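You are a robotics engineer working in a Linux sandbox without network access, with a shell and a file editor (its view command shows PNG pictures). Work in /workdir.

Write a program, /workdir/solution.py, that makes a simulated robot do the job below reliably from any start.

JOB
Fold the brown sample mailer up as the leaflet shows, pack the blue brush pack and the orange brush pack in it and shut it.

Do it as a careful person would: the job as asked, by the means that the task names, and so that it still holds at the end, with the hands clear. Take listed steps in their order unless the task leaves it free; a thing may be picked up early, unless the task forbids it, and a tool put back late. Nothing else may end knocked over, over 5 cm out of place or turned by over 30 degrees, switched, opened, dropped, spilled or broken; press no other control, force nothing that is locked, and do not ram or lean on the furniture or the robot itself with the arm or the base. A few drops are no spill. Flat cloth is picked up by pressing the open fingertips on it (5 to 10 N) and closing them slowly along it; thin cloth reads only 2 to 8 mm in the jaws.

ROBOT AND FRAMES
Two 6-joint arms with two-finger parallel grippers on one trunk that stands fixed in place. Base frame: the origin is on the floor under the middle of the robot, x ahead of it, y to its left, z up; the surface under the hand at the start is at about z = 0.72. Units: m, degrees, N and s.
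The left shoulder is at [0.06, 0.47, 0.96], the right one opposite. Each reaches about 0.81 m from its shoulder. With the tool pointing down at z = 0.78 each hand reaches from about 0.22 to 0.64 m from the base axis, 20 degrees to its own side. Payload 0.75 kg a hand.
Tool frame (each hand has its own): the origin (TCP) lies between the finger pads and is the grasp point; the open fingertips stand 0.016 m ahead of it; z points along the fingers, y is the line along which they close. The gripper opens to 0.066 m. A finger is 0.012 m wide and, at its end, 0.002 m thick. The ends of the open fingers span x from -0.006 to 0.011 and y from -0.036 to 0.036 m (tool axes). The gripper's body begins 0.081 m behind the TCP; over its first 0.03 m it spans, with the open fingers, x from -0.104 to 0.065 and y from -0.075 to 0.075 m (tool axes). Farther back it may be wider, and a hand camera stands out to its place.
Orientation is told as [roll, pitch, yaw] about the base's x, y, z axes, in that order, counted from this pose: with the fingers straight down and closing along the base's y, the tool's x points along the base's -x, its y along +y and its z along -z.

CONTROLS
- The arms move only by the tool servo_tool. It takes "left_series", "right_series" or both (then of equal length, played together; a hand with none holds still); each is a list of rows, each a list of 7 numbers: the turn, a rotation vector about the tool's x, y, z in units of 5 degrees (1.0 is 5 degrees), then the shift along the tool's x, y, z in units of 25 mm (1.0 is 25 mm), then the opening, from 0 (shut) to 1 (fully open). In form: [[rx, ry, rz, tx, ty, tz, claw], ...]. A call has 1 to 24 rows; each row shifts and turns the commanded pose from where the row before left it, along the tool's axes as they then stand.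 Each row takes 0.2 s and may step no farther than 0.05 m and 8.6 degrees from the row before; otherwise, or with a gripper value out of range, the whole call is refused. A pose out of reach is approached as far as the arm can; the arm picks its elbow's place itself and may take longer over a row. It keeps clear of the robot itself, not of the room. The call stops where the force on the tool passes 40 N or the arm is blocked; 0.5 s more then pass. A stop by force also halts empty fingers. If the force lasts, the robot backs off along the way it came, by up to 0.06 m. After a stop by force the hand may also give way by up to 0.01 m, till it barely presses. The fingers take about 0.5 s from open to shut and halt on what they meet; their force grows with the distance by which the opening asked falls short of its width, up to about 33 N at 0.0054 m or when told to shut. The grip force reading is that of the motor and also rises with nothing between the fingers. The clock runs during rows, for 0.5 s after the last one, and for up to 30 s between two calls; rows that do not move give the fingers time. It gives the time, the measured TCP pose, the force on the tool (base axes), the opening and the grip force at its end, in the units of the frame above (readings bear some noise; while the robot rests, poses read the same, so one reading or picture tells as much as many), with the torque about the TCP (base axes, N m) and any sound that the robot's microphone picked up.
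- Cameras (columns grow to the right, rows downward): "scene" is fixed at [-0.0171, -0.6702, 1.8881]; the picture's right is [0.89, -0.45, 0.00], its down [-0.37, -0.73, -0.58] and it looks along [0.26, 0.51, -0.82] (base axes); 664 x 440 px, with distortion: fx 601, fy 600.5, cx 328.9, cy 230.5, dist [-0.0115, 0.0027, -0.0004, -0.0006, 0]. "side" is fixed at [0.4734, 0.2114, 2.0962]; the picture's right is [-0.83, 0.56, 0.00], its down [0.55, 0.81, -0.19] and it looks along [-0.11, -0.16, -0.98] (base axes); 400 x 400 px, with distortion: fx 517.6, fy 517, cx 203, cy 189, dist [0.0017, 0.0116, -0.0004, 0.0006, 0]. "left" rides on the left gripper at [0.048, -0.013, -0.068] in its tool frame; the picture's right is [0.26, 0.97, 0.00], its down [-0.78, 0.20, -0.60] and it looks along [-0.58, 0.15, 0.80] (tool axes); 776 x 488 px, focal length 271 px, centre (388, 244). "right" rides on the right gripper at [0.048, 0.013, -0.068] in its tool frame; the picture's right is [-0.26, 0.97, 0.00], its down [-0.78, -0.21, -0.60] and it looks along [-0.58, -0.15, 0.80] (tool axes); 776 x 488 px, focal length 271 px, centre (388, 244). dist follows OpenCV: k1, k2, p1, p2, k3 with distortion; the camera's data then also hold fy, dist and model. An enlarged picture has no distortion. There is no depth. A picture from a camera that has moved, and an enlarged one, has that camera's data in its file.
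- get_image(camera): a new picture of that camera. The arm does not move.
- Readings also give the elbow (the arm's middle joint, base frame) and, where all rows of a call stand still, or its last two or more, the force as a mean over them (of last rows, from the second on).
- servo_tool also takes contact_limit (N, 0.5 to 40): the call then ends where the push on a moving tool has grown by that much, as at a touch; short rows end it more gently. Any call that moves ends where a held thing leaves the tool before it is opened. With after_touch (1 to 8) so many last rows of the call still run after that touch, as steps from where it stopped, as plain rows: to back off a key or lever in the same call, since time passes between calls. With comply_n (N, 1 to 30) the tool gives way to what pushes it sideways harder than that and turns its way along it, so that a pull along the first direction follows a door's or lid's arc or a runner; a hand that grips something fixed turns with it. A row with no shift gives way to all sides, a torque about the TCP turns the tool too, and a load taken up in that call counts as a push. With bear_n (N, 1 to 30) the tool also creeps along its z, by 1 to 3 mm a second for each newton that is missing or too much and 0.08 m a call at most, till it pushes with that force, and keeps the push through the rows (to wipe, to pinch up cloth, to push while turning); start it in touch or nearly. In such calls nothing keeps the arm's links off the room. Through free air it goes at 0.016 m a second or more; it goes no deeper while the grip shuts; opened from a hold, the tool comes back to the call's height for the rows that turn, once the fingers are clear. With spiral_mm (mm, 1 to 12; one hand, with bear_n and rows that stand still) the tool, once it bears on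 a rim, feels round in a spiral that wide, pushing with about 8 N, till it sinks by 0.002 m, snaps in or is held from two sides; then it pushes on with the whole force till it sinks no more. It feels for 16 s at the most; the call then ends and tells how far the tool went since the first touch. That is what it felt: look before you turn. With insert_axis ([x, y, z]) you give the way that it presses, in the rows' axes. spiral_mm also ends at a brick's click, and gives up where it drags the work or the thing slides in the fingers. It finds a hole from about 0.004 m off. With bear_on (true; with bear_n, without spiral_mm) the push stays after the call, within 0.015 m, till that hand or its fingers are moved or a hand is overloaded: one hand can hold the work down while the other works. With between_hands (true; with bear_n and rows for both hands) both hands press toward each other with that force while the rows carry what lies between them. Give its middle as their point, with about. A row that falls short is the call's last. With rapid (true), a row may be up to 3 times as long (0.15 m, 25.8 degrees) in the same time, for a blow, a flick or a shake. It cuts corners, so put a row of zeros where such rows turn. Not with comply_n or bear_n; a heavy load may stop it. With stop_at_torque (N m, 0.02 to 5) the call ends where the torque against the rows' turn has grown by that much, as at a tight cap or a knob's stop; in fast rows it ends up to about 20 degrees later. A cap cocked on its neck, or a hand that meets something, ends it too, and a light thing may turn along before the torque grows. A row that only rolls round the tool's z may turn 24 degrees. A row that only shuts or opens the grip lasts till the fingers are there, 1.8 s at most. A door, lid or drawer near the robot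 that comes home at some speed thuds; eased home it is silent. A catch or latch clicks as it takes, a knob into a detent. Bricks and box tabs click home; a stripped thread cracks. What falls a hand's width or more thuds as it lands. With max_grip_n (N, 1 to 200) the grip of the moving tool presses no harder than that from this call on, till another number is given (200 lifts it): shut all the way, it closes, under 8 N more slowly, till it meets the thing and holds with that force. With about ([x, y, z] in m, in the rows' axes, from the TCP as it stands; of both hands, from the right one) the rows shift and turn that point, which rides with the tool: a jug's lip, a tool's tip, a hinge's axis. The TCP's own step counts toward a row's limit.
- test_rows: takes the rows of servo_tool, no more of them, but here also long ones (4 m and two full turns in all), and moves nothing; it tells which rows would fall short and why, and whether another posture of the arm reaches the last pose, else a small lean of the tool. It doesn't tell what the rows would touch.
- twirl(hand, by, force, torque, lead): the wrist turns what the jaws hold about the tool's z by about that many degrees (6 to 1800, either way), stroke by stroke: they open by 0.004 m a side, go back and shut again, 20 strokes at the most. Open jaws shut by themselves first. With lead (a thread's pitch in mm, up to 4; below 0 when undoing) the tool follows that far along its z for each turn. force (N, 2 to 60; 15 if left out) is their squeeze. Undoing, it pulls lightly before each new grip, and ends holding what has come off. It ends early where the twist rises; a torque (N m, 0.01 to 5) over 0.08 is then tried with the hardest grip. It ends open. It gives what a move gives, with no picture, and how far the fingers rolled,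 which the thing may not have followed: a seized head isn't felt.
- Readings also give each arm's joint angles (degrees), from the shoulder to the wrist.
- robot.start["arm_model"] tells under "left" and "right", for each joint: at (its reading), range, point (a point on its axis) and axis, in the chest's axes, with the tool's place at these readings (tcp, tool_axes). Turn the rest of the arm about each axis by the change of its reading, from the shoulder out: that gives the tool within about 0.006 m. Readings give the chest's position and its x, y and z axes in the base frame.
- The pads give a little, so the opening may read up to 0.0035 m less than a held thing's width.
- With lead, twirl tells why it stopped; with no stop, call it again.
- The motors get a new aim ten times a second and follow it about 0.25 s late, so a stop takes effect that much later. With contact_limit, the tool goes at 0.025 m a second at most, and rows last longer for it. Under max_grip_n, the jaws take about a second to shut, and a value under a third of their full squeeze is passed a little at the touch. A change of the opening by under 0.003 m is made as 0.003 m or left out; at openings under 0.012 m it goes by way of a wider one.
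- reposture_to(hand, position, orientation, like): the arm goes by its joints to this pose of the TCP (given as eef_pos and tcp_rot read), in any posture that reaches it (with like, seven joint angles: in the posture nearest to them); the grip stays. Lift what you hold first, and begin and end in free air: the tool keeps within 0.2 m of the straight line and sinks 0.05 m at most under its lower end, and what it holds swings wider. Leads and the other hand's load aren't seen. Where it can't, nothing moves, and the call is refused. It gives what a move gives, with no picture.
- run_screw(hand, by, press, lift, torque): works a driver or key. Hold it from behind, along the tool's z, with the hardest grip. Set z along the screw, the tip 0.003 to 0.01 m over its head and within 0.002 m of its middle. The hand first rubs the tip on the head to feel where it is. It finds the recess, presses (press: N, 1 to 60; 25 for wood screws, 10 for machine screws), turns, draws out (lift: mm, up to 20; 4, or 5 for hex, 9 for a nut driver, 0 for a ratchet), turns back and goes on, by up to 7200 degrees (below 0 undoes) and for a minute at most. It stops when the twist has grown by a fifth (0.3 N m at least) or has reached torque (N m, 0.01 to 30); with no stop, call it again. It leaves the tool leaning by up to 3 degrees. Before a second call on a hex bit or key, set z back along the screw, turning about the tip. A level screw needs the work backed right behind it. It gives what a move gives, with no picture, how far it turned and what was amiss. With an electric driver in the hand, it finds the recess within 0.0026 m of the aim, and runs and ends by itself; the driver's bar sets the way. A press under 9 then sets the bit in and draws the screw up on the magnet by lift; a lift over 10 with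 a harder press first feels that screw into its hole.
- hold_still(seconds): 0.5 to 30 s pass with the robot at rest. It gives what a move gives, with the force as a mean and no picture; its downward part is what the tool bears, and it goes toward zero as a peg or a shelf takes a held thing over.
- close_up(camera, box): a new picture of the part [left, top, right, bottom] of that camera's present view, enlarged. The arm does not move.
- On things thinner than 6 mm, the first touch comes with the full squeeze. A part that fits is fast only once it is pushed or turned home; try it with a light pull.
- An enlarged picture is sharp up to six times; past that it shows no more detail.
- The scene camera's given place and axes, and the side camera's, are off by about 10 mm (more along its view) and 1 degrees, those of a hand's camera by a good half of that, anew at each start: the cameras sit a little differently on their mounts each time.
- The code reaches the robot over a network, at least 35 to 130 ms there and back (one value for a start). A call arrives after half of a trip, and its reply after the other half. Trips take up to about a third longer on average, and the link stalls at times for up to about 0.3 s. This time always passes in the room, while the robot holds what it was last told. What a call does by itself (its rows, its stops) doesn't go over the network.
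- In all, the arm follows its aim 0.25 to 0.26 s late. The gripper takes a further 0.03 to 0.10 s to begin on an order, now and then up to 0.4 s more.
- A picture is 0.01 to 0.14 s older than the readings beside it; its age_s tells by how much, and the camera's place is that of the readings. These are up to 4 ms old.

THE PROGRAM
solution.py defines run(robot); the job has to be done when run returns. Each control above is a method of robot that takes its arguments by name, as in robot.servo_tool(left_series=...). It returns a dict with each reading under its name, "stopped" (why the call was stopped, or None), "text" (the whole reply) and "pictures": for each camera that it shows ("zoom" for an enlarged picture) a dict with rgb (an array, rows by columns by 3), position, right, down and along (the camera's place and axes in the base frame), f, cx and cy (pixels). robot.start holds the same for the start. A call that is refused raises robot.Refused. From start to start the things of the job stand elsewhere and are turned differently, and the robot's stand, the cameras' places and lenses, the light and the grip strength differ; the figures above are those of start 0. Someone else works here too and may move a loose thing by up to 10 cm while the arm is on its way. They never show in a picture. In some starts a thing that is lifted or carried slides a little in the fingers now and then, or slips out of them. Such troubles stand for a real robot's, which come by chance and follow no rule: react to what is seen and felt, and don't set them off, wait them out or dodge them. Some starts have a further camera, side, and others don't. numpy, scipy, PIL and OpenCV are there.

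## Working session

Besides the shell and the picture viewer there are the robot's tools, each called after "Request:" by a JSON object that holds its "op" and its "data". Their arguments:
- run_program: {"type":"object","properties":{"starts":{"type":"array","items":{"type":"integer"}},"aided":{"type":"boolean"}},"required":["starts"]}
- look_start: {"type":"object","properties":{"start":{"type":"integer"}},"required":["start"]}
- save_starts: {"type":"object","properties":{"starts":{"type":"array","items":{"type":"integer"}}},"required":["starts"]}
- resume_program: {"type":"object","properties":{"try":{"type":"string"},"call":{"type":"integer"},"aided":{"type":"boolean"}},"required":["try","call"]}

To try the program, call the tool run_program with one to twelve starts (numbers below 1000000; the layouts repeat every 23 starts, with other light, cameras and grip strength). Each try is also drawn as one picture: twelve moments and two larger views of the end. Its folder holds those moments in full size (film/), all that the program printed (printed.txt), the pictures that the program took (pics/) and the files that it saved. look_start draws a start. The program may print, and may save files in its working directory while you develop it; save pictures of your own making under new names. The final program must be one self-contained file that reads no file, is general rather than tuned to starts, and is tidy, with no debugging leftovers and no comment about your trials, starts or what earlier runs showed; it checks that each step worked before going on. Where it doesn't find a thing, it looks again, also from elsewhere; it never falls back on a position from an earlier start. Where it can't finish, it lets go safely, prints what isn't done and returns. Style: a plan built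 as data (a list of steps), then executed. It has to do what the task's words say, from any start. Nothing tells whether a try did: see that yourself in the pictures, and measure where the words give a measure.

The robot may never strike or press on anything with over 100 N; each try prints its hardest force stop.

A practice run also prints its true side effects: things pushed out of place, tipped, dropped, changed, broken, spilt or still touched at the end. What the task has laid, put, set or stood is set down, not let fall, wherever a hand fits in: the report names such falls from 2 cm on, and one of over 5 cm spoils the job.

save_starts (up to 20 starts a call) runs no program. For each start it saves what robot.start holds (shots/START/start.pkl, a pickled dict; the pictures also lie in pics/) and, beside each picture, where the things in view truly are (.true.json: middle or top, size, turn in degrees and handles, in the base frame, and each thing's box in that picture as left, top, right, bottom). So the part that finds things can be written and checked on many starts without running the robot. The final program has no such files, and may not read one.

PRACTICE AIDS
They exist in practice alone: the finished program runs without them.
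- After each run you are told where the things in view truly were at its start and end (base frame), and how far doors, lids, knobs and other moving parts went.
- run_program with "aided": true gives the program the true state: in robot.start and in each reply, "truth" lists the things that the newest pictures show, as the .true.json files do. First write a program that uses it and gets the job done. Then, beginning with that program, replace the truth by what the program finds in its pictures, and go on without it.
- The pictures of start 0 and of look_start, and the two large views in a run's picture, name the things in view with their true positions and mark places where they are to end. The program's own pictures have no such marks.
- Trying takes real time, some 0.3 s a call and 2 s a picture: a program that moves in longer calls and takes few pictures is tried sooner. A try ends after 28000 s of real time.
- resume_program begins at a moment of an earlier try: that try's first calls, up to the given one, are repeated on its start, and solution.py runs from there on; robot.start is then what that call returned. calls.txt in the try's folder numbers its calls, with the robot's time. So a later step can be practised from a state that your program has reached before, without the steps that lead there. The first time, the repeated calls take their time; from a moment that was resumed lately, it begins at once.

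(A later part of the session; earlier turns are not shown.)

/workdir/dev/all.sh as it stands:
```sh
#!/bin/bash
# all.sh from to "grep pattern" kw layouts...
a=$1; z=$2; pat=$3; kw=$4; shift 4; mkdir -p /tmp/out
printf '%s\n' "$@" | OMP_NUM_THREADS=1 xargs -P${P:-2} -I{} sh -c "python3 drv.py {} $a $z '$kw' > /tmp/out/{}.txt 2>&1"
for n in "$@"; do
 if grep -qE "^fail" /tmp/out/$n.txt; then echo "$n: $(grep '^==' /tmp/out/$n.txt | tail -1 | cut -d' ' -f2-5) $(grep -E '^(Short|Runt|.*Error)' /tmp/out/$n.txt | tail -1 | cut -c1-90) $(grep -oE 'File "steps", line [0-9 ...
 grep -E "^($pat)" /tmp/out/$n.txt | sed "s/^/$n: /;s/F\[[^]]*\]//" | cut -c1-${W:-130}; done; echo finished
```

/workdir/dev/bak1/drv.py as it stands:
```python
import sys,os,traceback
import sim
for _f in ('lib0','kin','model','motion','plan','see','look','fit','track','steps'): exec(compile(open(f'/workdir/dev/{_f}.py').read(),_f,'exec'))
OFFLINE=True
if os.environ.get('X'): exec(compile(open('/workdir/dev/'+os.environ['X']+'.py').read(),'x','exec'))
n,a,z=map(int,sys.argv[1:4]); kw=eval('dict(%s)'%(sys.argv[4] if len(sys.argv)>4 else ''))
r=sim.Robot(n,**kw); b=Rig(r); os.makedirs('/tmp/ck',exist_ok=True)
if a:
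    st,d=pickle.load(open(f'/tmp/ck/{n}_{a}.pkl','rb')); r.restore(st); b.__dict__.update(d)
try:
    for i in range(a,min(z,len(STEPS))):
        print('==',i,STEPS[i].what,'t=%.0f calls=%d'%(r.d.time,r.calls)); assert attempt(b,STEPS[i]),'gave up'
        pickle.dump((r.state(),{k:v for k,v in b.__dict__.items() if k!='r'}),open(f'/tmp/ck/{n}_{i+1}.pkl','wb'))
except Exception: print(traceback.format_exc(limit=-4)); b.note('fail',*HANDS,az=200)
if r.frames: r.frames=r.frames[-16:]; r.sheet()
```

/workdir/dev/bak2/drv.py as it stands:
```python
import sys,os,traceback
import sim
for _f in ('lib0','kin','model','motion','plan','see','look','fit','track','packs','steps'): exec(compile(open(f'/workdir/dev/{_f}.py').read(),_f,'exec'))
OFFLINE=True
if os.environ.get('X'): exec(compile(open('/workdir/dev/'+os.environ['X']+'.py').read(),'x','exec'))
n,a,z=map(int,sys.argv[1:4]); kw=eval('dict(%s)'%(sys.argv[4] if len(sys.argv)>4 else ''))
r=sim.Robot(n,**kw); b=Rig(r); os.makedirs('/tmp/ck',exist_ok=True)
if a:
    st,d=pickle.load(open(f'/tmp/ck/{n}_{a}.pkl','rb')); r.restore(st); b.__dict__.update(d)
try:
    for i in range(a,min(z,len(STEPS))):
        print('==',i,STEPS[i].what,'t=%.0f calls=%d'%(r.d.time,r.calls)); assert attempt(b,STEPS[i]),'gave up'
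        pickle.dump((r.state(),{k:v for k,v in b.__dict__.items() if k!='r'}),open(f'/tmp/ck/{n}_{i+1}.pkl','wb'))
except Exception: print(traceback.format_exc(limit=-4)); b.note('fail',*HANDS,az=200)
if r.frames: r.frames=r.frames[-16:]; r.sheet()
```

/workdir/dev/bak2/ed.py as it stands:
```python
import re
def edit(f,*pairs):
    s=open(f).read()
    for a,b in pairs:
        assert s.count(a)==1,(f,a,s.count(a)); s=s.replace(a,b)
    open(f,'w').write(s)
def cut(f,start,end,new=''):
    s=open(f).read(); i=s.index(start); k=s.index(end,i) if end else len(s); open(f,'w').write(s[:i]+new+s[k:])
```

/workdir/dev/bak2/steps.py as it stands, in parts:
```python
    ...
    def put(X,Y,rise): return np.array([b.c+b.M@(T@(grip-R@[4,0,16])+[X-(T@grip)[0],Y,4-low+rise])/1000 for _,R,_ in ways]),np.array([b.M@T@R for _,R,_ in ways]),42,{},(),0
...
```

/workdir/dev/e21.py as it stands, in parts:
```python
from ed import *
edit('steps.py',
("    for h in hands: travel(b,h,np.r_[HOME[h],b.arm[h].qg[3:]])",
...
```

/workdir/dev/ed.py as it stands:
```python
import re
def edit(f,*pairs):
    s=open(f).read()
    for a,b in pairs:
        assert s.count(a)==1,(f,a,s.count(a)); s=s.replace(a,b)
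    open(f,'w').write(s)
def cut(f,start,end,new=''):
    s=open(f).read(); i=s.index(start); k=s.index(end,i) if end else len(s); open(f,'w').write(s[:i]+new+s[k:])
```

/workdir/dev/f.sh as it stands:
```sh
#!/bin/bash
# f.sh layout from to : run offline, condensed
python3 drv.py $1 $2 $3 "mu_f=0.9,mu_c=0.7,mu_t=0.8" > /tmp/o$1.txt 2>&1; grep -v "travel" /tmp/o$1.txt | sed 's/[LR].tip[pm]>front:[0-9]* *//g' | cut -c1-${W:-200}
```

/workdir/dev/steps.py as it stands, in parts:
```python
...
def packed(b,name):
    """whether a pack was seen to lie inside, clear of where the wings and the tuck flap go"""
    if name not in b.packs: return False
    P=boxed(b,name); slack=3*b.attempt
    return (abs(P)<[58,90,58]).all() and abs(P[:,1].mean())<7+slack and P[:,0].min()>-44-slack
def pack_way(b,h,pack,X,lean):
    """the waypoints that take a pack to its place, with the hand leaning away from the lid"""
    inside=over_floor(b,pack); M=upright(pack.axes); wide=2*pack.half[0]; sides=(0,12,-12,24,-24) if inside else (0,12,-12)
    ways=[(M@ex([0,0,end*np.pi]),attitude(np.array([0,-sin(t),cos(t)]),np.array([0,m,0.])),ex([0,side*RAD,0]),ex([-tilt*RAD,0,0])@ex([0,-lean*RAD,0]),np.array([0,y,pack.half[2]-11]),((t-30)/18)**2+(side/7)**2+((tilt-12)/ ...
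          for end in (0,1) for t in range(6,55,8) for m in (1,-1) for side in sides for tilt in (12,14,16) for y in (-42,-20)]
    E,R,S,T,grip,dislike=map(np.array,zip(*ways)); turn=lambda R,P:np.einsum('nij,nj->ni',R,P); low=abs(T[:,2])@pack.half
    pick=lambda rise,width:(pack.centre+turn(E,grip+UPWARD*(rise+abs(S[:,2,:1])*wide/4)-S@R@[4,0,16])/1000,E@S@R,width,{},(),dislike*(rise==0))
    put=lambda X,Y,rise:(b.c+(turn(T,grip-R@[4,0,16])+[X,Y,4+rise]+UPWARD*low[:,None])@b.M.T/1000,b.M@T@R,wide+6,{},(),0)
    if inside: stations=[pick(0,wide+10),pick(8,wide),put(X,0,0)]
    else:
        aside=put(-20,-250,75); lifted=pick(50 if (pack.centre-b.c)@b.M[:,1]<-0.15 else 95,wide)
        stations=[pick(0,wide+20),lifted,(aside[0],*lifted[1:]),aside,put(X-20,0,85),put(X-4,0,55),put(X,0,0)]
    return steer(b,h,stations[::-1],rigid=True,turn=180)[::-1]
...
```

View /workdir/pics/m.png

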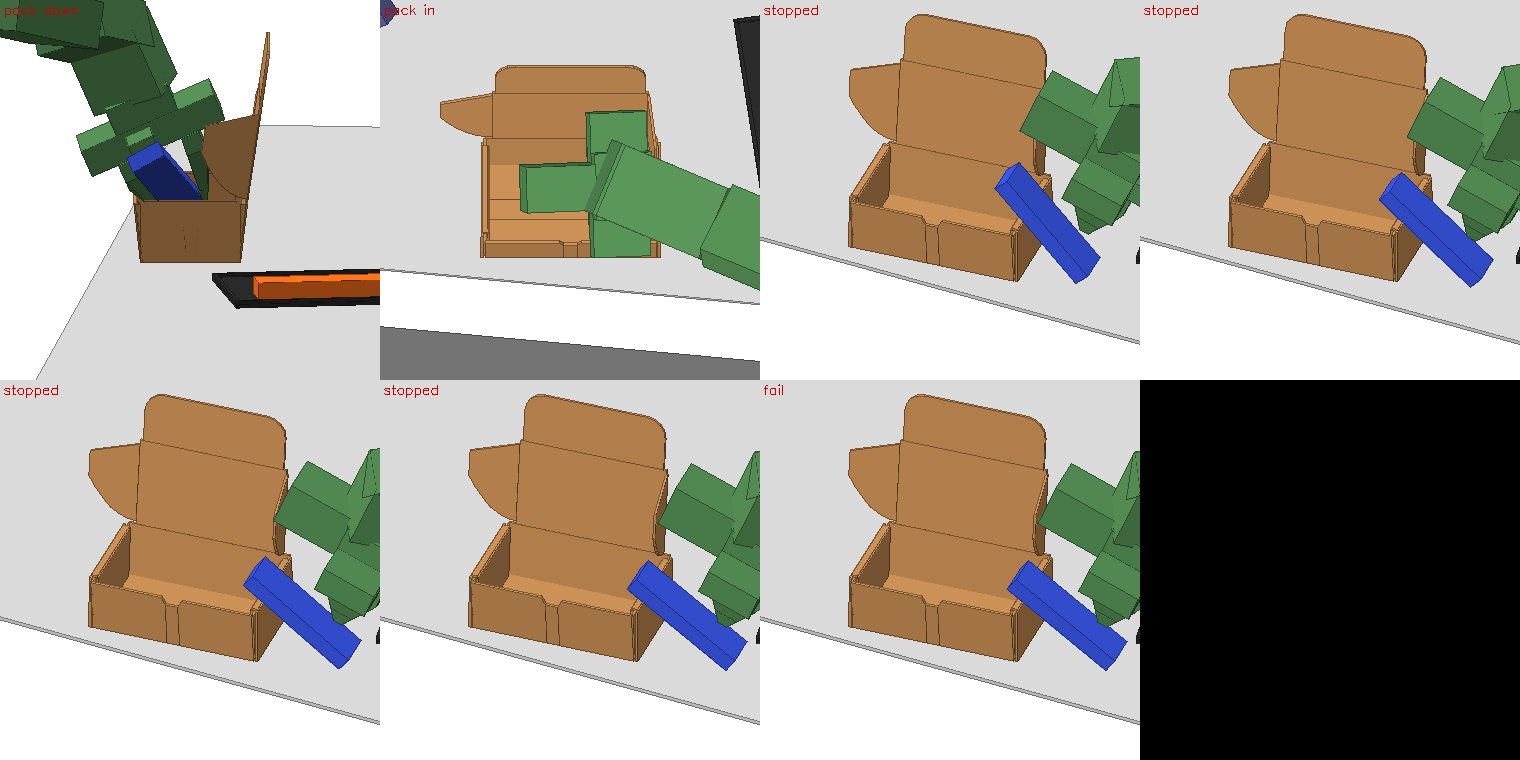

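```bash
cd /workdir/dev; grep -n "condim\|blue\|mass" sim.py | cut -c1-260; ls ../runs | tail -12; for s in 25 27 23 29; do grep -E "pack|brush" ../runs/056*start$s/log.txt 2>/dev/null| cut -c1-170; done
```

```text
20:        g=f'<geom name="{n}" type="mesh" mesh="{n}" mass="{area*0.7}" friction="{mu_c}" rgba=".7 .5 .3 1"/>'
24:                v=np.array([(*p,z) for p in o for z in (-1.35,1.35)])/1000; mesh.append(f'<mesh name="front{k}" vertex="{V(v)}"/>'); g+=f'<geom name="front{k}" type="mesh" mesh="front{k}" mass="{ConvexHull(o).volume*0.7e-6}" friction="{mu_c}" rgba=".7 .5 .3
25:        if n=='floor': g=''.join(f'<geom name="floor{i}" type="box" pos="{x} {y} 0" size="{a} {b} .00135" mass="{4*a*b*0.7}" friction="{mu_c}" rgba=".7 .5 .3 1"/>' for i,(x,y,a,b) in enumerate([(0,0,.0109,.0848),(.0312,0,.0203,.0933),(-.0312,0,.0203,.0933),
26:        if n.startswith('inner'): g+=f'<geom name="tab{n[-1]}" type="box" pos="0 {np.sign(o[0,1])*.2245} 0" size=".009 .0025 .0012" mass="1e-4" friction="{mu_c}" rgba=".7 .3 .3 1"/>'
41:        arms+=f'''<body name="{h}0" pos=".06 {.47*sg} .96" gravcomp="1">{J(0,f"0 0 {-sg}")}<inertial pos="0 0 0" mass=".5" diaginertia=".01 .01 .01"/>
51:    things=f'<body name="tray" pos="{x} {y} .722" euler="0 0 {np.radians(a)}"><freejoint/><geom name="tray" type="box" size=".085 .095 .002" mass=".12" rgba=".15 .15 .15 1"/>'
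52:    things+=''.join(f'<geom name="tray.{i}" type="box" pos="{p}" size="{s}" mass=".005" rgba=".15 .15 .15 1"/>' for i,(p,s) in enumerate((('.083 0 .004','.002 .095 .002'),('-.083 0 .004','.002 .095 .002'),('0 .093 .004','.085 .002 .002'),('0 -.093 .004','.0
53:    for (x,y,a),n,c in zip(lay['packs'],('blue','orange'),('.2 .3 .8 1','.9 .4 .1 1')): things+=f'<body name="{n}" pos="{x} {y} .733" euler="0 0 {np.radians(a)}"><freejoint/><geom name="{n}" type="box" size=".0675 .019 .009" mass=".03" rgba="{c}"/></body>'
103:            if not any(arm) and {A.split('.')[0],B.split('.')[0]}<={'tray','table','blue','orange'}: continue
111:        for n,nm,off in (('floor','brown sample mailer',-90),('blue','blue brush pack',0),('orange','orange brush pack',0),('tray','black sample tray',0)):
184:            col=np.array((180,142,104) if n.rstrip('LR') in [k.rstrip('LR') for k in NAMES]+['tab'] else {'table':(170,166,160),'leaflet':(220,220,215),'blue':(50,90,200),'orange':(240,120,30),'platform':(110,110,110)}.get(n,(45,45,45)))
052_start12
053_start12
054_start12
055_start12
056_start23
056_start25
056_start27
056_start29
056_start31
056_start34
056_start40
056_start45
== 15 make room for packing 742.8 374 real 1834
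== 16 pack the blue brush pack 745.1 375 real 1840
pack gripped r[  35 -204   11] F[-1 -4  1] w37 lid=0 |m [ 4 20] 6 t0 
pack down r[ 22 -39  46] F[-4 -6  2] w37  |m [12 20] 3 t0 
pack in r[  6 -38 135] F[ 1  1 -2] w45  |m [ 8 19] 1 t0 
   pack at [32.  5. 12.] 88 0
== 17 pack the orange brush pack 782.7 395 real 1911
pack gripped r[   5 -306   11] F[-2 -2  1] w37  |m [0 0] -0 t0 
pack down r[-12 -36  48] F[-3 -5  4] w37  |m [0 0] -0 t0 
pack in r[-29 -40 130] F[ 0  1 -2] w45 lid=-1 |m [-2 -1] -0 t0 
   pack at [-18.   3.  20.] 87 28
== 15 make room for packing 721.2 335 real 1640
== 16 pack the blue brush pack 724.8 336 real 1650
pack gripped r[ 162 -405   12] F[-2 -2  4] w37  |m [0 0] 1 t0 
pack down r[ 24 -38  45] F[-2 -5  1] w37  |m [10  4] -4 t0 
pack in r[  7 -38 136] F[ 1  3 -2] w45  |m [10  4] -4 t0 
   pack at [32.  2. 12.] 81 0
== 17 pack the orange brush pack 767.3 359 real 1722
pack gripped r[ 252 -346   12] F[-1 -1  2] w37  |m [0 0] 1 t0 
pack down r[-12 -40  43] F[ 0 -1  1] w37  |m [0 0] 1 t0 
pack in r[-29 -39 133] F[ 0  0 -2] w45  |m [-2  0] 1 t0 
   pack at [-15.   4.  22.] 87 36
== 15 make room for packing 700.7 341 real 1692
== 16 pack the blue brush pack 704.2 342 real 1701
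pack gripped r[ -23 -465    9] F[-3 -1  3] w37  |m [0 0] 0 t0 
pack down r[ 23 -38  46] F[-2 -6  2] w0  |m [0 0] 0 t0 
pack in r[  7 -36 139] F[4 7 0] w45  |m [0 0] 0 t0 
   pack at [  11. -171.    9.] 76 0
   not yet: pack the blue brush pack
pack gripped r[   9 -208    9] F[-2 -2  2] w37  |m [0 0] 0 t0 
pack down r[ 22 -35  46] F[-2 -3  2] w37  |m [3 1] -2 t0 
pack in r[  5 -36 136] F[ 0  0 -1] w45  |m [3 1] -2 t0 
   pack at [27. -2. 12.] 85 0
== 17 pack the orange brush pack 777.5 384 real 1818
pack gripped r[  61 -508   10] F[-2  0  3] w37  |m [0 0] 0 t0 
pack down r[-14 -39  45] F[ 0 -4  3] w37  |m [0 0] 0 t0 
pack in r[-31 -39 133] F[-1  0 -2] w45 lid=-1 |m [-4 -1] -1 t0 
   pack at [-22.  -5.  12.] 86 0
```

```bash
cd /workdir/dev; pkill -f drv.py; sed -i 's/size=".0675 .019 .009" mass=".03"/size=".0675 .019 .009" mass=".03" condim="4" friction="0.6 0.003"/' sim.py; grep -n "friction" sim.py | cut -c1-200 | tail -6; time ./all.sh 16 19 "pack|  not|   Short|pushed|   blue.*0.00|   orange.*0.00" "mu_f=0.9,mu_c=0.7,mu_t=0.8" 1 15 17 12
```

```text
39:        C=f'contype="{2 if sg>0 else 4}" conaffinity="{5 if sg>0 else 3}" friction="{mu_f}" rgba="{".3 .3 .5 1" if sg>0 else ".3 .5 .3 1"}" density="300" priority="1" solref=".004 1" solimp=".99 .9
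53:    for (x,y,a),n,c in zip(lay['packs'],('blue','orange'),('.2 .3 .8 1','.9 .4 .1 1')): things+=f'<body name="{n}" pos="{x} {y} .733" euler="0 0 {np.radians(a)}"><freejoint/><geom name="{n}" type="
55:<default><geom solref=".006 1" solimp=".95 .99 .001" friction="{mu_c}"/></default><asset>{"".join(mesh)}</asset><worldbody>
56:<geom name="table" type="plane" pos="{lo+.4} .1 .72" size=".4 .8 .002" friction="{mu_t}" rgba=".75 .75 .75 1"/><geom name="platform" type="box" pos="0.04 0 .70" size=".12 .6 .133" rgba=".4 .4 .4 1"
78:                g=gravity(h,s.now[h]); ff[h]=SIM_SAG*g+np.array([0,0.15,-0.1,0,0,0])+s.bias[h]; m.dof_frictionloss[s.vi[h]]=SIM_KP*(SIM_PLAY+SIM_PL*abs(g))
88:                s.worked=np.maximum(s.worked,th); m.jnt_stiffness[s.hj]=s.k0*(0.5+1.25*np.exp(-s.worked/30)); m.dof_frictionloss[m.jnt_dofadr[s.hj]]=s.k0*0.5*0.08
1: 16 pack the blue AssertionError: gave up 
1:    blue b at [ 147. -220.   13.] tilt 0  0.00 err [0. 0. 0.] yaw -0.0 true tilt 0
1: pack gripped r[ 106 -229   13]  w40 front=84 |m [0 0] -0 t0 L.tipp>front:28 L.tipm>front:23 R.tipp>blue:9 R.tipm>blue:9
1: pack down r[  8 -41  45]  w40 lid=-2 wingR=82 |m [8 2] 4 t0 R.tipp>blue:9 R.tipm>blue:10 R.finp>blue:2
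1: pack in r[ -3 -41 134]  w46  |m [8 2] 4 t0 R.tipp>blue:8 R.finp>blue:1 R.tipm>blue:9 R.finp>front:3
1:    blue b at [ -22. -113.   57.] tilt 132  0.00 err [0. 0. 0.] yaw 0.0 true tilt 132
1:   not yet
1:    blue b at [ -22. -113.   57.] tilt 132  0.00 err [0. 0. 0.] yaw 0.0 true tilt 132
1: pack gripped r[ -24 -158   55]  w0  |m [0 0] 0 t0 
1:    Short Short the blue brush pack is not in the jaws [('pack_in', 316)]
1:    blue b at [ -30. -121.   52.] tilt 138  0.00 err [0. 0. 0.] yaw 0.0 true tilt 138
1: pack gripped r[ -30 -163   50]  w0  |m [0 0] 0 t0 
1:    Short Short the blue brush pack is not in the jaws [('pack_in', 316)]
1:    blue b at [ -30. -121.   52.] tilt 138  0.00 err [0. 0. 0.] yaw 0.0 true tilt 138
1: pack gripped r[ -30 -163   50]  w0  |m [0 0] 0 t0 
1:    Short Short the blue brush pack is not in the jaws [('pack_in', 316)]
1:    blue b at [ -30. -121.   52.] tilt 138  0.00 err [0. 0. 0.] yaw 0.0 true tilt 138
1: pack gripped r[ -30 -163   50]  w0  |m [0 0] 0 t0 
1:    Short Short the blue brush pack is not in the jaws [('pack_in', 316)]
15:    blue b at [ 121. -318.   13.] tilt 0  0.00 err [0. 0. 0.] yaw -0.0 true tilt 0
15: pack gripped r[  82 -301   11]  w38 front=84 |m [0 0] 0 t0 L.tipp>front:27 L.tipm>front:25 R.tipp>blue:9 R.tipm>blue:9
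15: pack down r[  7 -42  44]  w38  |m [0 0] -0 t0 R.tipp>blue:10 R.tipm>blue:9
15: pack in r[ -3 -41 134]  w46  |m [0 0] 0 t0 R.tipp>blue:9 R.tipm>blue:9
15:    blue b at [10. -6. 12.] tilt 0  0.00 err [0. 0. 0.] yaw 0.0 true tilt 0
15: pushed l[ 7 -6 13]  w44  |m [0 0] 0 t0 L.tipp>blue:0 L.tipm>blue:6
15:    blue b at [31. -7. 12.] tilt 0  0.00 err [0. 0. 0.] yaw 0.0 true tilt 0
15:    orange at [ 153. -245.   13.] tilt 0  0.00 err [0. 0. 0.] yaw -0.0 true tilt 0
15: pack gripped r[ 134 -237   13]  w40  |m [0 0] 0 t0 R.tipm>tray:1 R.tipp>orange:9 R.tipm>orange:9
15: pack down r[-11 -17  41]  w40 wingR=76 topR=92 |m [0 1] -0 t0 R.tipp>orange:9 R.tipm>orange:10 R.finp>orange:0 R.rail>wingR:3 
15: pack in r[-21 -20 126]  w46 lid=-2 topR=91 |m [0 0] -1 t0 R.rail>wingR:1 R.cam>orange:2 R.tipp>orange:9 R.tipm>orange:9 R.finp
15:    orange at [ -5. -59.  54.] tilt 140  0.00 err [0. 0. 0.] yaw 0.0 true tilt 140
15:   not yet
15:    orange at [ -5. -59.  54.] tilt 140  0.00 err [0. 0. 0.] yaw 0.0 true tilt 140
15:    Short Short force [('pack_in', 314), ('move', 97), ('send', 81)]
15:    orange at [-18. -32.  45.] tilt 150  0.00 err [0. 0. 0.] yaw 0.0 true tilt 150
15: pack gripped r[ -5 -66  62]  w39 front=81 lid=25 tuck=43 topL=82 innerL=98 wingR=100 outerR=89 topR=86 innerR=94 |m [11  6] 5 
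15: pack down r[  2 -42  63]  w39 tuck=31 fearR=88 bearR=89 wingR=111 outerR=88 topR=86 |m [17 25] 11 t5 R.mount>tuck:18 R.tipm>wi
15: pack in r[-22 -41 132]  w46 front=80 lid=23 tuck=27 fearR=89 wingR=85 topR=84 innerR=95 |m [ 8 20] 5 t0 R.finp>front:15 R.rail
15:    orange at [-21. -13.  12.] tilt 180  0.00 err [0. 0. 0.] yaw 0.0 true tilt 180
15:   not yet
15:    orange at [-21. -13.  12.] tilt 180  0.00 err [0. 0. 0.] yaw 0.0 true tilt 180
17: 16 pack the blue AssertionError: gave up 
17:    blue b at [ 180. -340.   13.] tilt 0  0.00 err [0. 0. 0.] yaw -0.0 true tilt 0
17: pack gripped r[ 190 -358   13]  w40 front=84 |m [0 0] 0 t0 L.tipp>front:23 L.tipm>front:22 R.tipp>tray:1 R.tipp>blue:9 R.tipm>
17: pack down r[  8 -16  47]  w39  |m [0 2] -0 t0 R.tipp>blue:14 R.tipm>blue:23 R.finm>blue:8 R.cam>blue:5
17: pack in r[ -3 -20 126]  w46  |m [0 2] -0 t0 R.cam>blue:4 R.tipp>blue:9 R.tipm>blue:8 R.finm>blue:5 R.finp>blue:3
17:    blue b at [   6. -111.   58.] tilt 129  0.00 err [0. 0. 0.] yaw 0.0 true tilt 129
17:   not yet
17:    blue b at [   6. -111.   58.] tilt 129  0.00 err [0. 0. 0.] yaw 0.0 true tilt 129
17: pack gripped r[   2 -156   58]  w0  |m [0 0] 0 t0 
17:    Short Short the blue brush pack is not in the jaws [('pack_in', 316)]
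17:    blue b at [  -6. -123.   51.] tilt 139  0.00 err [0. 0. 0.] yaw 0.0 true tilt 139
17: pack gripped r[  -7 -166   51]  w0  |m [0 0] 0 t0 
17:    Short Short the blue brush pack is not in the jaws [('pack_in', 316)]
17:    blue b at [ -14. -127.   50.] tilt 141  0.00 err [0. 0. 0.] yaw 0.0 true tilt 141
17: pack gripped r[ -15 -169   49]  w0  |m [0 0] 0 t0 
17:    Short Short the blue brush pack is not in the jaws [('pack_in', 316)]
17:    blue b at [ -20. -129.   49.] tilt 142  0.00 err [0. 0. 0.] yaw 0.0 true tilt 142
17: pack gripped r[ -20 -171   49]  w0  |m [0 0] 0 t0 
17:    Short Short the blue brush pack is not in the jaws [('pack_in', 316)]
12:    blue b at [27. -1. 12.] tilt 0  0.00 err [ 0.  0. -0.] yaw 0.0 true tilt 0
12: pushed l[ 6 -2 13]  w44  |m [0 0] -0 t0 L.tipp>blue:3
12:    blue b at [31. -1. 12.] tilt 0  0.00 err [0. 0. 0.] yaw 0.0 true tilt 0
12:    orange at [  34. -328.   13.] tilt 0  0.00 err [0. 0. 0.] yaw 0.0 true tilt 0
12: pack gripped r[  46 -368   11]  w38  |m [0 0] 0 t0 R.tipp>orange:9 R.tipm>orange:9
12: pack down r[-11 -41  45]  w38  |m [0 0] -0 t0 R.tipp>orange:9 R.tipm>orange:9
12: pack in r[-21 -41 135]  w46  |m [0 0] -0 t0 R.tipp>orange:9 R.tipm>orange:9
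12:    orange at [-10.  -6.  12.] tilt 0  0.00 err [0. 0. 0.] yaw 0.0 true tilt 0
finished
real	0m41.949s
user	1m16.277s
sys	0m0.528s
```

```bash
cd /workdir/dev; sed -n 36,48p sim.py | cut -c1-420
```

```text
    arms=''; act=''; eq=''; exc=''
    for h,sg in (('left',1),('right',-1)):
        J=lambda i,ax:f'<joint name="{h}{i}" axis="{ax}" armature="{0.25 if i<3 else 0.04}" solreffriction=".004 1" solimpfriction=".999 .9999 .001" frictionloss="0.1"/>'
        C=f'contype="{2 if sg>0 else 4}" conaffinity="{5 if sg>0 else 3}" friction="{mu_f}" rgba="{".3 .3 .5 1" if sg>0 else ".3 .5 .3 1"}" density="300" priority="1" solref=".004 1" solimp=".99 .998 .001"'
        fing=''.join(f'<body name="{h}f{nm}" gravcomp="1"><joint name="{h}f{nm}" type="slide" axis="0 {s} 0" range="0 .033" armature="0.5" damping="1"/><geom name="{h}.tip{nm}" type="mesh" mesh="tip{nm}" {C}/><geom name="{h}.fin{nm}" type="mesh" mesh="fin{nm}" {C}/></body>' for s,nm in ((1,'p'),(-1,'m')))
        arms+=f'''<body name="{h}0" pos=".06 {.47*sg} .96" gravcomp="1">{J(0,f"0 0 {-sg}")}<inertial pos="0 0 0" mass=".5" diaginertia=".01 .01 .01"/>
<body gravcomp="1">{J(1,"0 1 0")}<geom name="{h}.upper" type="box" pos="0 0 .15" size=".02 .04 .15" {C}/><body pos=".06 0 .3" gravcomp="1">{J(2,"0 1 0")}<geom name="{h}.fore" type="box" pos="0 0 .1" size=".025 .04 .1" {C}/>
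<body pos="0 0 .3" gravcomp="1">{J(3,f"0 0 {-sg}")}<geom name="{h}.fore2" type="box" pos="0 0 -.04" size=".025 .04 .06" {C}/><body gravcomp="1">{J(4,"0 1 0")}<geom name="{h}.wrist" type="box" pos="0 0 .035" size=".03 .04 .04" {C}/>
<body name="{h}" pos="0 0 {HAND}" gravcomp="1">{J(5,f"0 0 {-sg}")}<geom name="{h}.rail" type="box" pos="0 0 -.085" size=".03 .076 .015" {C}/><geom name="{h}.motor" type="box" pos="0 0 -.115" size=".03 .035 .015" {C}/>
<geom name="{h}.cam" type="box" pos=".048 {-sg*0.013} -.0835" size=".018 .014 .012" {C}/><geom name="{h}.mount" type="box" pos="-.067 0 -.108" size=".037 .024 .027" {C}/>{fing}</body></body></body></body></body></body>'''
        for i in range(6): act+=f'<position name="{h}{i}" joint="{h}{i}" kp="{SIM_KP[i]*57.3}" kv="{SIM_KP[i]*57.3*0.08}"/>'
        act+=f'<position name="{h}g" joint="{h}fp" kp="24000" kv="300" forcerange="-66 66"/>'
        eq+=f'<joint joint1="{h}fp" joint2="{h}fm" solref=".004 1" solimp=".99 .999 .001"/>'; exc+=f'<exclude body1="{h}fp" body2="{h}fm"/>'
```

```bash
cd /workdir/dev; python3 - <<'EOF'
from ed import *
edit('sim.py',('''size=".0675 .019 .009" mass=".03" condim="4" friction="0.6 0.003"''','''size=".0675 .019 .009" mass=".03" condim="4" priority="2" friction="0.8 0.003" solref=".004 1" solimp=".99 .998 .001"'''))
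EOF
time W=150 ./all.sh 15 19 "pack d|pack i|  not|   Short|pushed|   blue.*at ..[ 0-9-]*\. .* 0.00" "mu_f=0.9,mu_c=0.7,mu_t=0.8" 1 15 17 12 | grep -v "13.\] tilt 0"
```

```text
1: pack down r[  8 -42  44]  w40  |m [0 0] -0 t0 R.tipp>blue:9 R.tipm>blue:9
1: pack in r[ -3 -41 134]  w46  |m [0 0] -0 t0 R.tipp>blue:9 R.tipm>blue:9
1:    blue b at [14. -7. 12.] tilt 0  0.00 err [0. 0. 0.] yaw 0.0 true tilt 0
1:   not yet
1:    blue b at [14. -7. 12.] tilt 0  0.00 err [0. 0. 0.] yaw 0.0 true tilt 0
1: pushed l[ 7 -7 13]  w44  |m [0 0] 0 t0 L.tipp>blue:4 L.tipm>blue:1
1:    blue b at [31. -7. 12.] tilt 0  0.00 err [0. 0. 0.] yaw 0.0 true tilt 0
1: pack down r[-10 -42  37]  w40  |m [0 0] -0 t0 R.tipp>orange:9 R.tipm>orange:9
1: pack in r[-21 -41 128]  w46 wingR=82 |m [0 0] -0 t0 R.tipp>orange:9 R.tipm>orange:9 R.finp>front:1
15: pack down r[  7 -42  43]  w38  |m [0 0] -0 t0 R.tipp>blue:9 R.tipm>blue:9
15: pack in r[ -3 -41 134]  w46  |m [0 0] -0 t0 R.tipp>blue:9 R.tipm>blue:9
15:    blue b at [10. -6. 12.] tilt 0  0.00 err [0. 0. 0.] yaw 0.0 true tilt 0
15: pushed l[ 7 -6 13]  w44  |m [0 0] 0 t0 L.tipm>blue:3 L.tipp>blue:12
15:    blue b at [31. -6. 12.] tilt 0  0.00 err [0. 0. 0.] yaw 0.0 true tilt 0
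15: pack down r[-10 -19  38]  w40 wingR=74 |m [0 0] -0 t0 R.tipp>orange:9 R.tipm>orange:9 R.rail>wingR:2
15: pack in r[-21 -20 126]  w46 lid=-3 wingR=76 |m [-1 -1] -0 t0 R.rail>wingR:1 R.tipp>orange:9 R.tipm>orange:9 R.finp>front:3
17: pack down r[  7 -20  35]  w40  |m [0 0] 0 t0 R.tipp>blue:8 R.tipm>blue:9
17: pack in r[ -3 -20 126]  w46  |m [0 0] 0 t0 R.tipp>blue:8 R.tipm>blue:9 R.finp>front:1
17:    blue b at [10. -5. 12.] tilt 0  0.00 err [0. 0. 0.] yaw -0.0 true tilt 0
17: pushed l[ 6 -6 13]  w44  |m [0 0] 0 t0 L.tipm>blue:11 L.tipp>blue:4
17:    blue b at [31. -6. 12.] tilt 0  0.00 err [0. 0. 0.] yaw -0.0 true tilt 0
17: pack down r[-10 -36  59]  w38  |m [ 0 -2] 0 t0 R.tipp>orange:10 R.tipm>orange:10
17: pack in r[-21 -41 135]  w46  |m [ 1 -2] 0 t0 R.tipp>orange:10 R.tipm>orange:9
17:   not yet
17:    Short Short the orange brush pack is not in the jaws [('pack_in', 316)]
17:    Short Short force [('pack_in', 314), ('move', 97), ('send', 81)]
17:    Short Short the orange brush pack is not in the jaws [('pack_in', 316)]
12: pack down r[  7 -20  38]  w38  |m [0 0] 0 t0 R.tipp>blue:9 R.tipm>blue:9
12: pack in r[ -3 -20 129]  w46  |m [0 0] 0 t0 R.tipp>blue:9 R.tipm>blue:9
12:    blue b at [10. -6. 12.] tilt 0  0.00 err [0. 0. 0.] yaw 0.0 true tilt 0
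12: pushed l[ 7 -7 15]  w44  |m [0 0] 0 t0 L.tipm>blue:15 L.tipp>blue:6
12:    blue b at [31. -7. 12.] tilt 0  0.00 err [0. 0. 0.] yaw 0.0 true tilt 0
12: pack down r[-11 -42  44]  w38  |m [0 0] -0 t0 R.tipp>orange:9 R.tipm>orange:9
12: pack in r[-21 -41 135]  w46  |m [0 0] -0 t0 R.tipp>orange:9 R.tipm>orange:9
finished
real	0m45.035s
user	1m12.856s
sys	0m0.539s
```

```bash
cd /workdir/dev; python3 - <<'EOF'
from ed import *
edit('steps.py',("put(X,0,0)]\n    else:","put(X,2.5,0)]\n    else:"),("put(X-20,0,85),put(X-4,0,55),put(X,0,0)]","put(X-20,2.5,85),put(X-4,2.5,55),put(X,2.5,0)]"),("abs(P[:,1].mean())<7+slack","abs(P[:,1].mean())<9+slack"))
EOF
Q=1 ./f.sh 17 18 19 | head -40
```

```text
== 18 pack the orange brush pack t=486 calls=230 real 0
   orange at [ 251. -305.   13.] tilt 0  0.00 err [0. 0. 0.] yaw 0.0 true tilt 0
   steer 10054 (24,-113,98) (13,154,91) (13,-125,120)
     q [ 64  56  57   2  43 -34] gap 9 edge 17 through 0 low 75
     q [ 65  50  57   2  49 -33] gap 22 edge 21 through 0 low 130
     q [ 66  46  58   1  51 -31] gap 40 edge 40 through 0 low 160
     q [ 59  26  97 -16  56 -26] gap 101 edge 99 through 0 low 148
     q [ 53  21 107   2  39 -69] gap 116 edge 99 through 0 low 148
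     q [ 27  62  38   7  68 -96] gap 77 edge 99 through 0 low 104
     q [ 27  67  39   7  63 -96] gap 25 edge 99 through 0 low 52
   orange at [ 251. -305.   13.] tilt 0  1.00 err [0. 0. 0.] yaw 0.0 true tilt 0
pack gripped r[ 260 -322   13] F[0 1 0] w40  |m [0 0] 0 t0 R.tipp>orange:9 R.tipm>orange:9
pack down r[-11 -38  45] F[0 1 0] w40 bearR=89 outerR=89 topR=91 innerR=90 |m [0 0] 0 t0 R.tipp>orange:9 R.tipm>orange:10
pack in r[-21 -38 135] F[0 0 0] w46  |m [0 0] 0 t0 R.tipp>orange:9 R.tipm>orange:9
   orange at [-10. -18.  12.] tilt 0  0.00 err [0. 0. 0.] yaw 0.0 true tilt 0
  not yet
   orange at [-10. -18.  12.] tilt 0  0.00 err [0. 0. 0.] yaw 0.0 true tilt 0
   steer 41 (21,-120,96)
     q [ 65  59  52  -2  48 -30] gap 7 edge 21 through 0 low 71
     q [ 66  50  81 -23  13 -12] gap 6 edge 21 through 0 low 35
     q [ 66  51  80 -25  13 -11] gap 6 edge 14 through 0 low 25
   orange at [-10. -18.  12.] tilt 0  1.00 err [0. 0. 0.] yaw 0.0 true tilt 0
  ! stopped: force
   Short Short force [('pack_in', 314), ('move', 97), ('send', 81)]
stopped l[161 317 397] F[0 0 0] w44 r[ -3 -44  59] F[ 1  1 10] w48 front=83 topR=94 innerR=87 |m [0 0] -0 t0 R.finp>topR:17 R.finp>front:22
  stopped: force
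   orange at [-10. -18.  12.] tilt 0  0.00 err [0. 0. 0.] yaw -0.0 true tilt 0
   steer 39 (19,-123,96)
     q [ 66  60  49   0  52 -36] gap 10 edge 22 through 0 low 76
     q [ 65  50  81  -6  12 -34] gap 6 edge 21 through 0 low 35
     q [ 65  51  80  -7  11 -33] gap 6 edge 14 through 0 low 25
   orange at [-10. -18.  12.] tilt 0  1.00 err [0. 0. 0.] yaw 0.0 true tilt 0
  ! stopped: force
   Short Short force [('pack_in', 314), ('move', 97), ('send', 81)]
stopped l[153 309 359] F[0 0 0] w66 r[ -4 -44  59] F[ 0  1 11] w48 bearR=90 |m [0 0] -0 t0 R.finp>front:22 R.finp>topR:18
  stopped: force
   orange at [-10. -18.  12.] tilt 0  0.00 err [0. 0. 0.] yaw -0.0 true tilt 0
```

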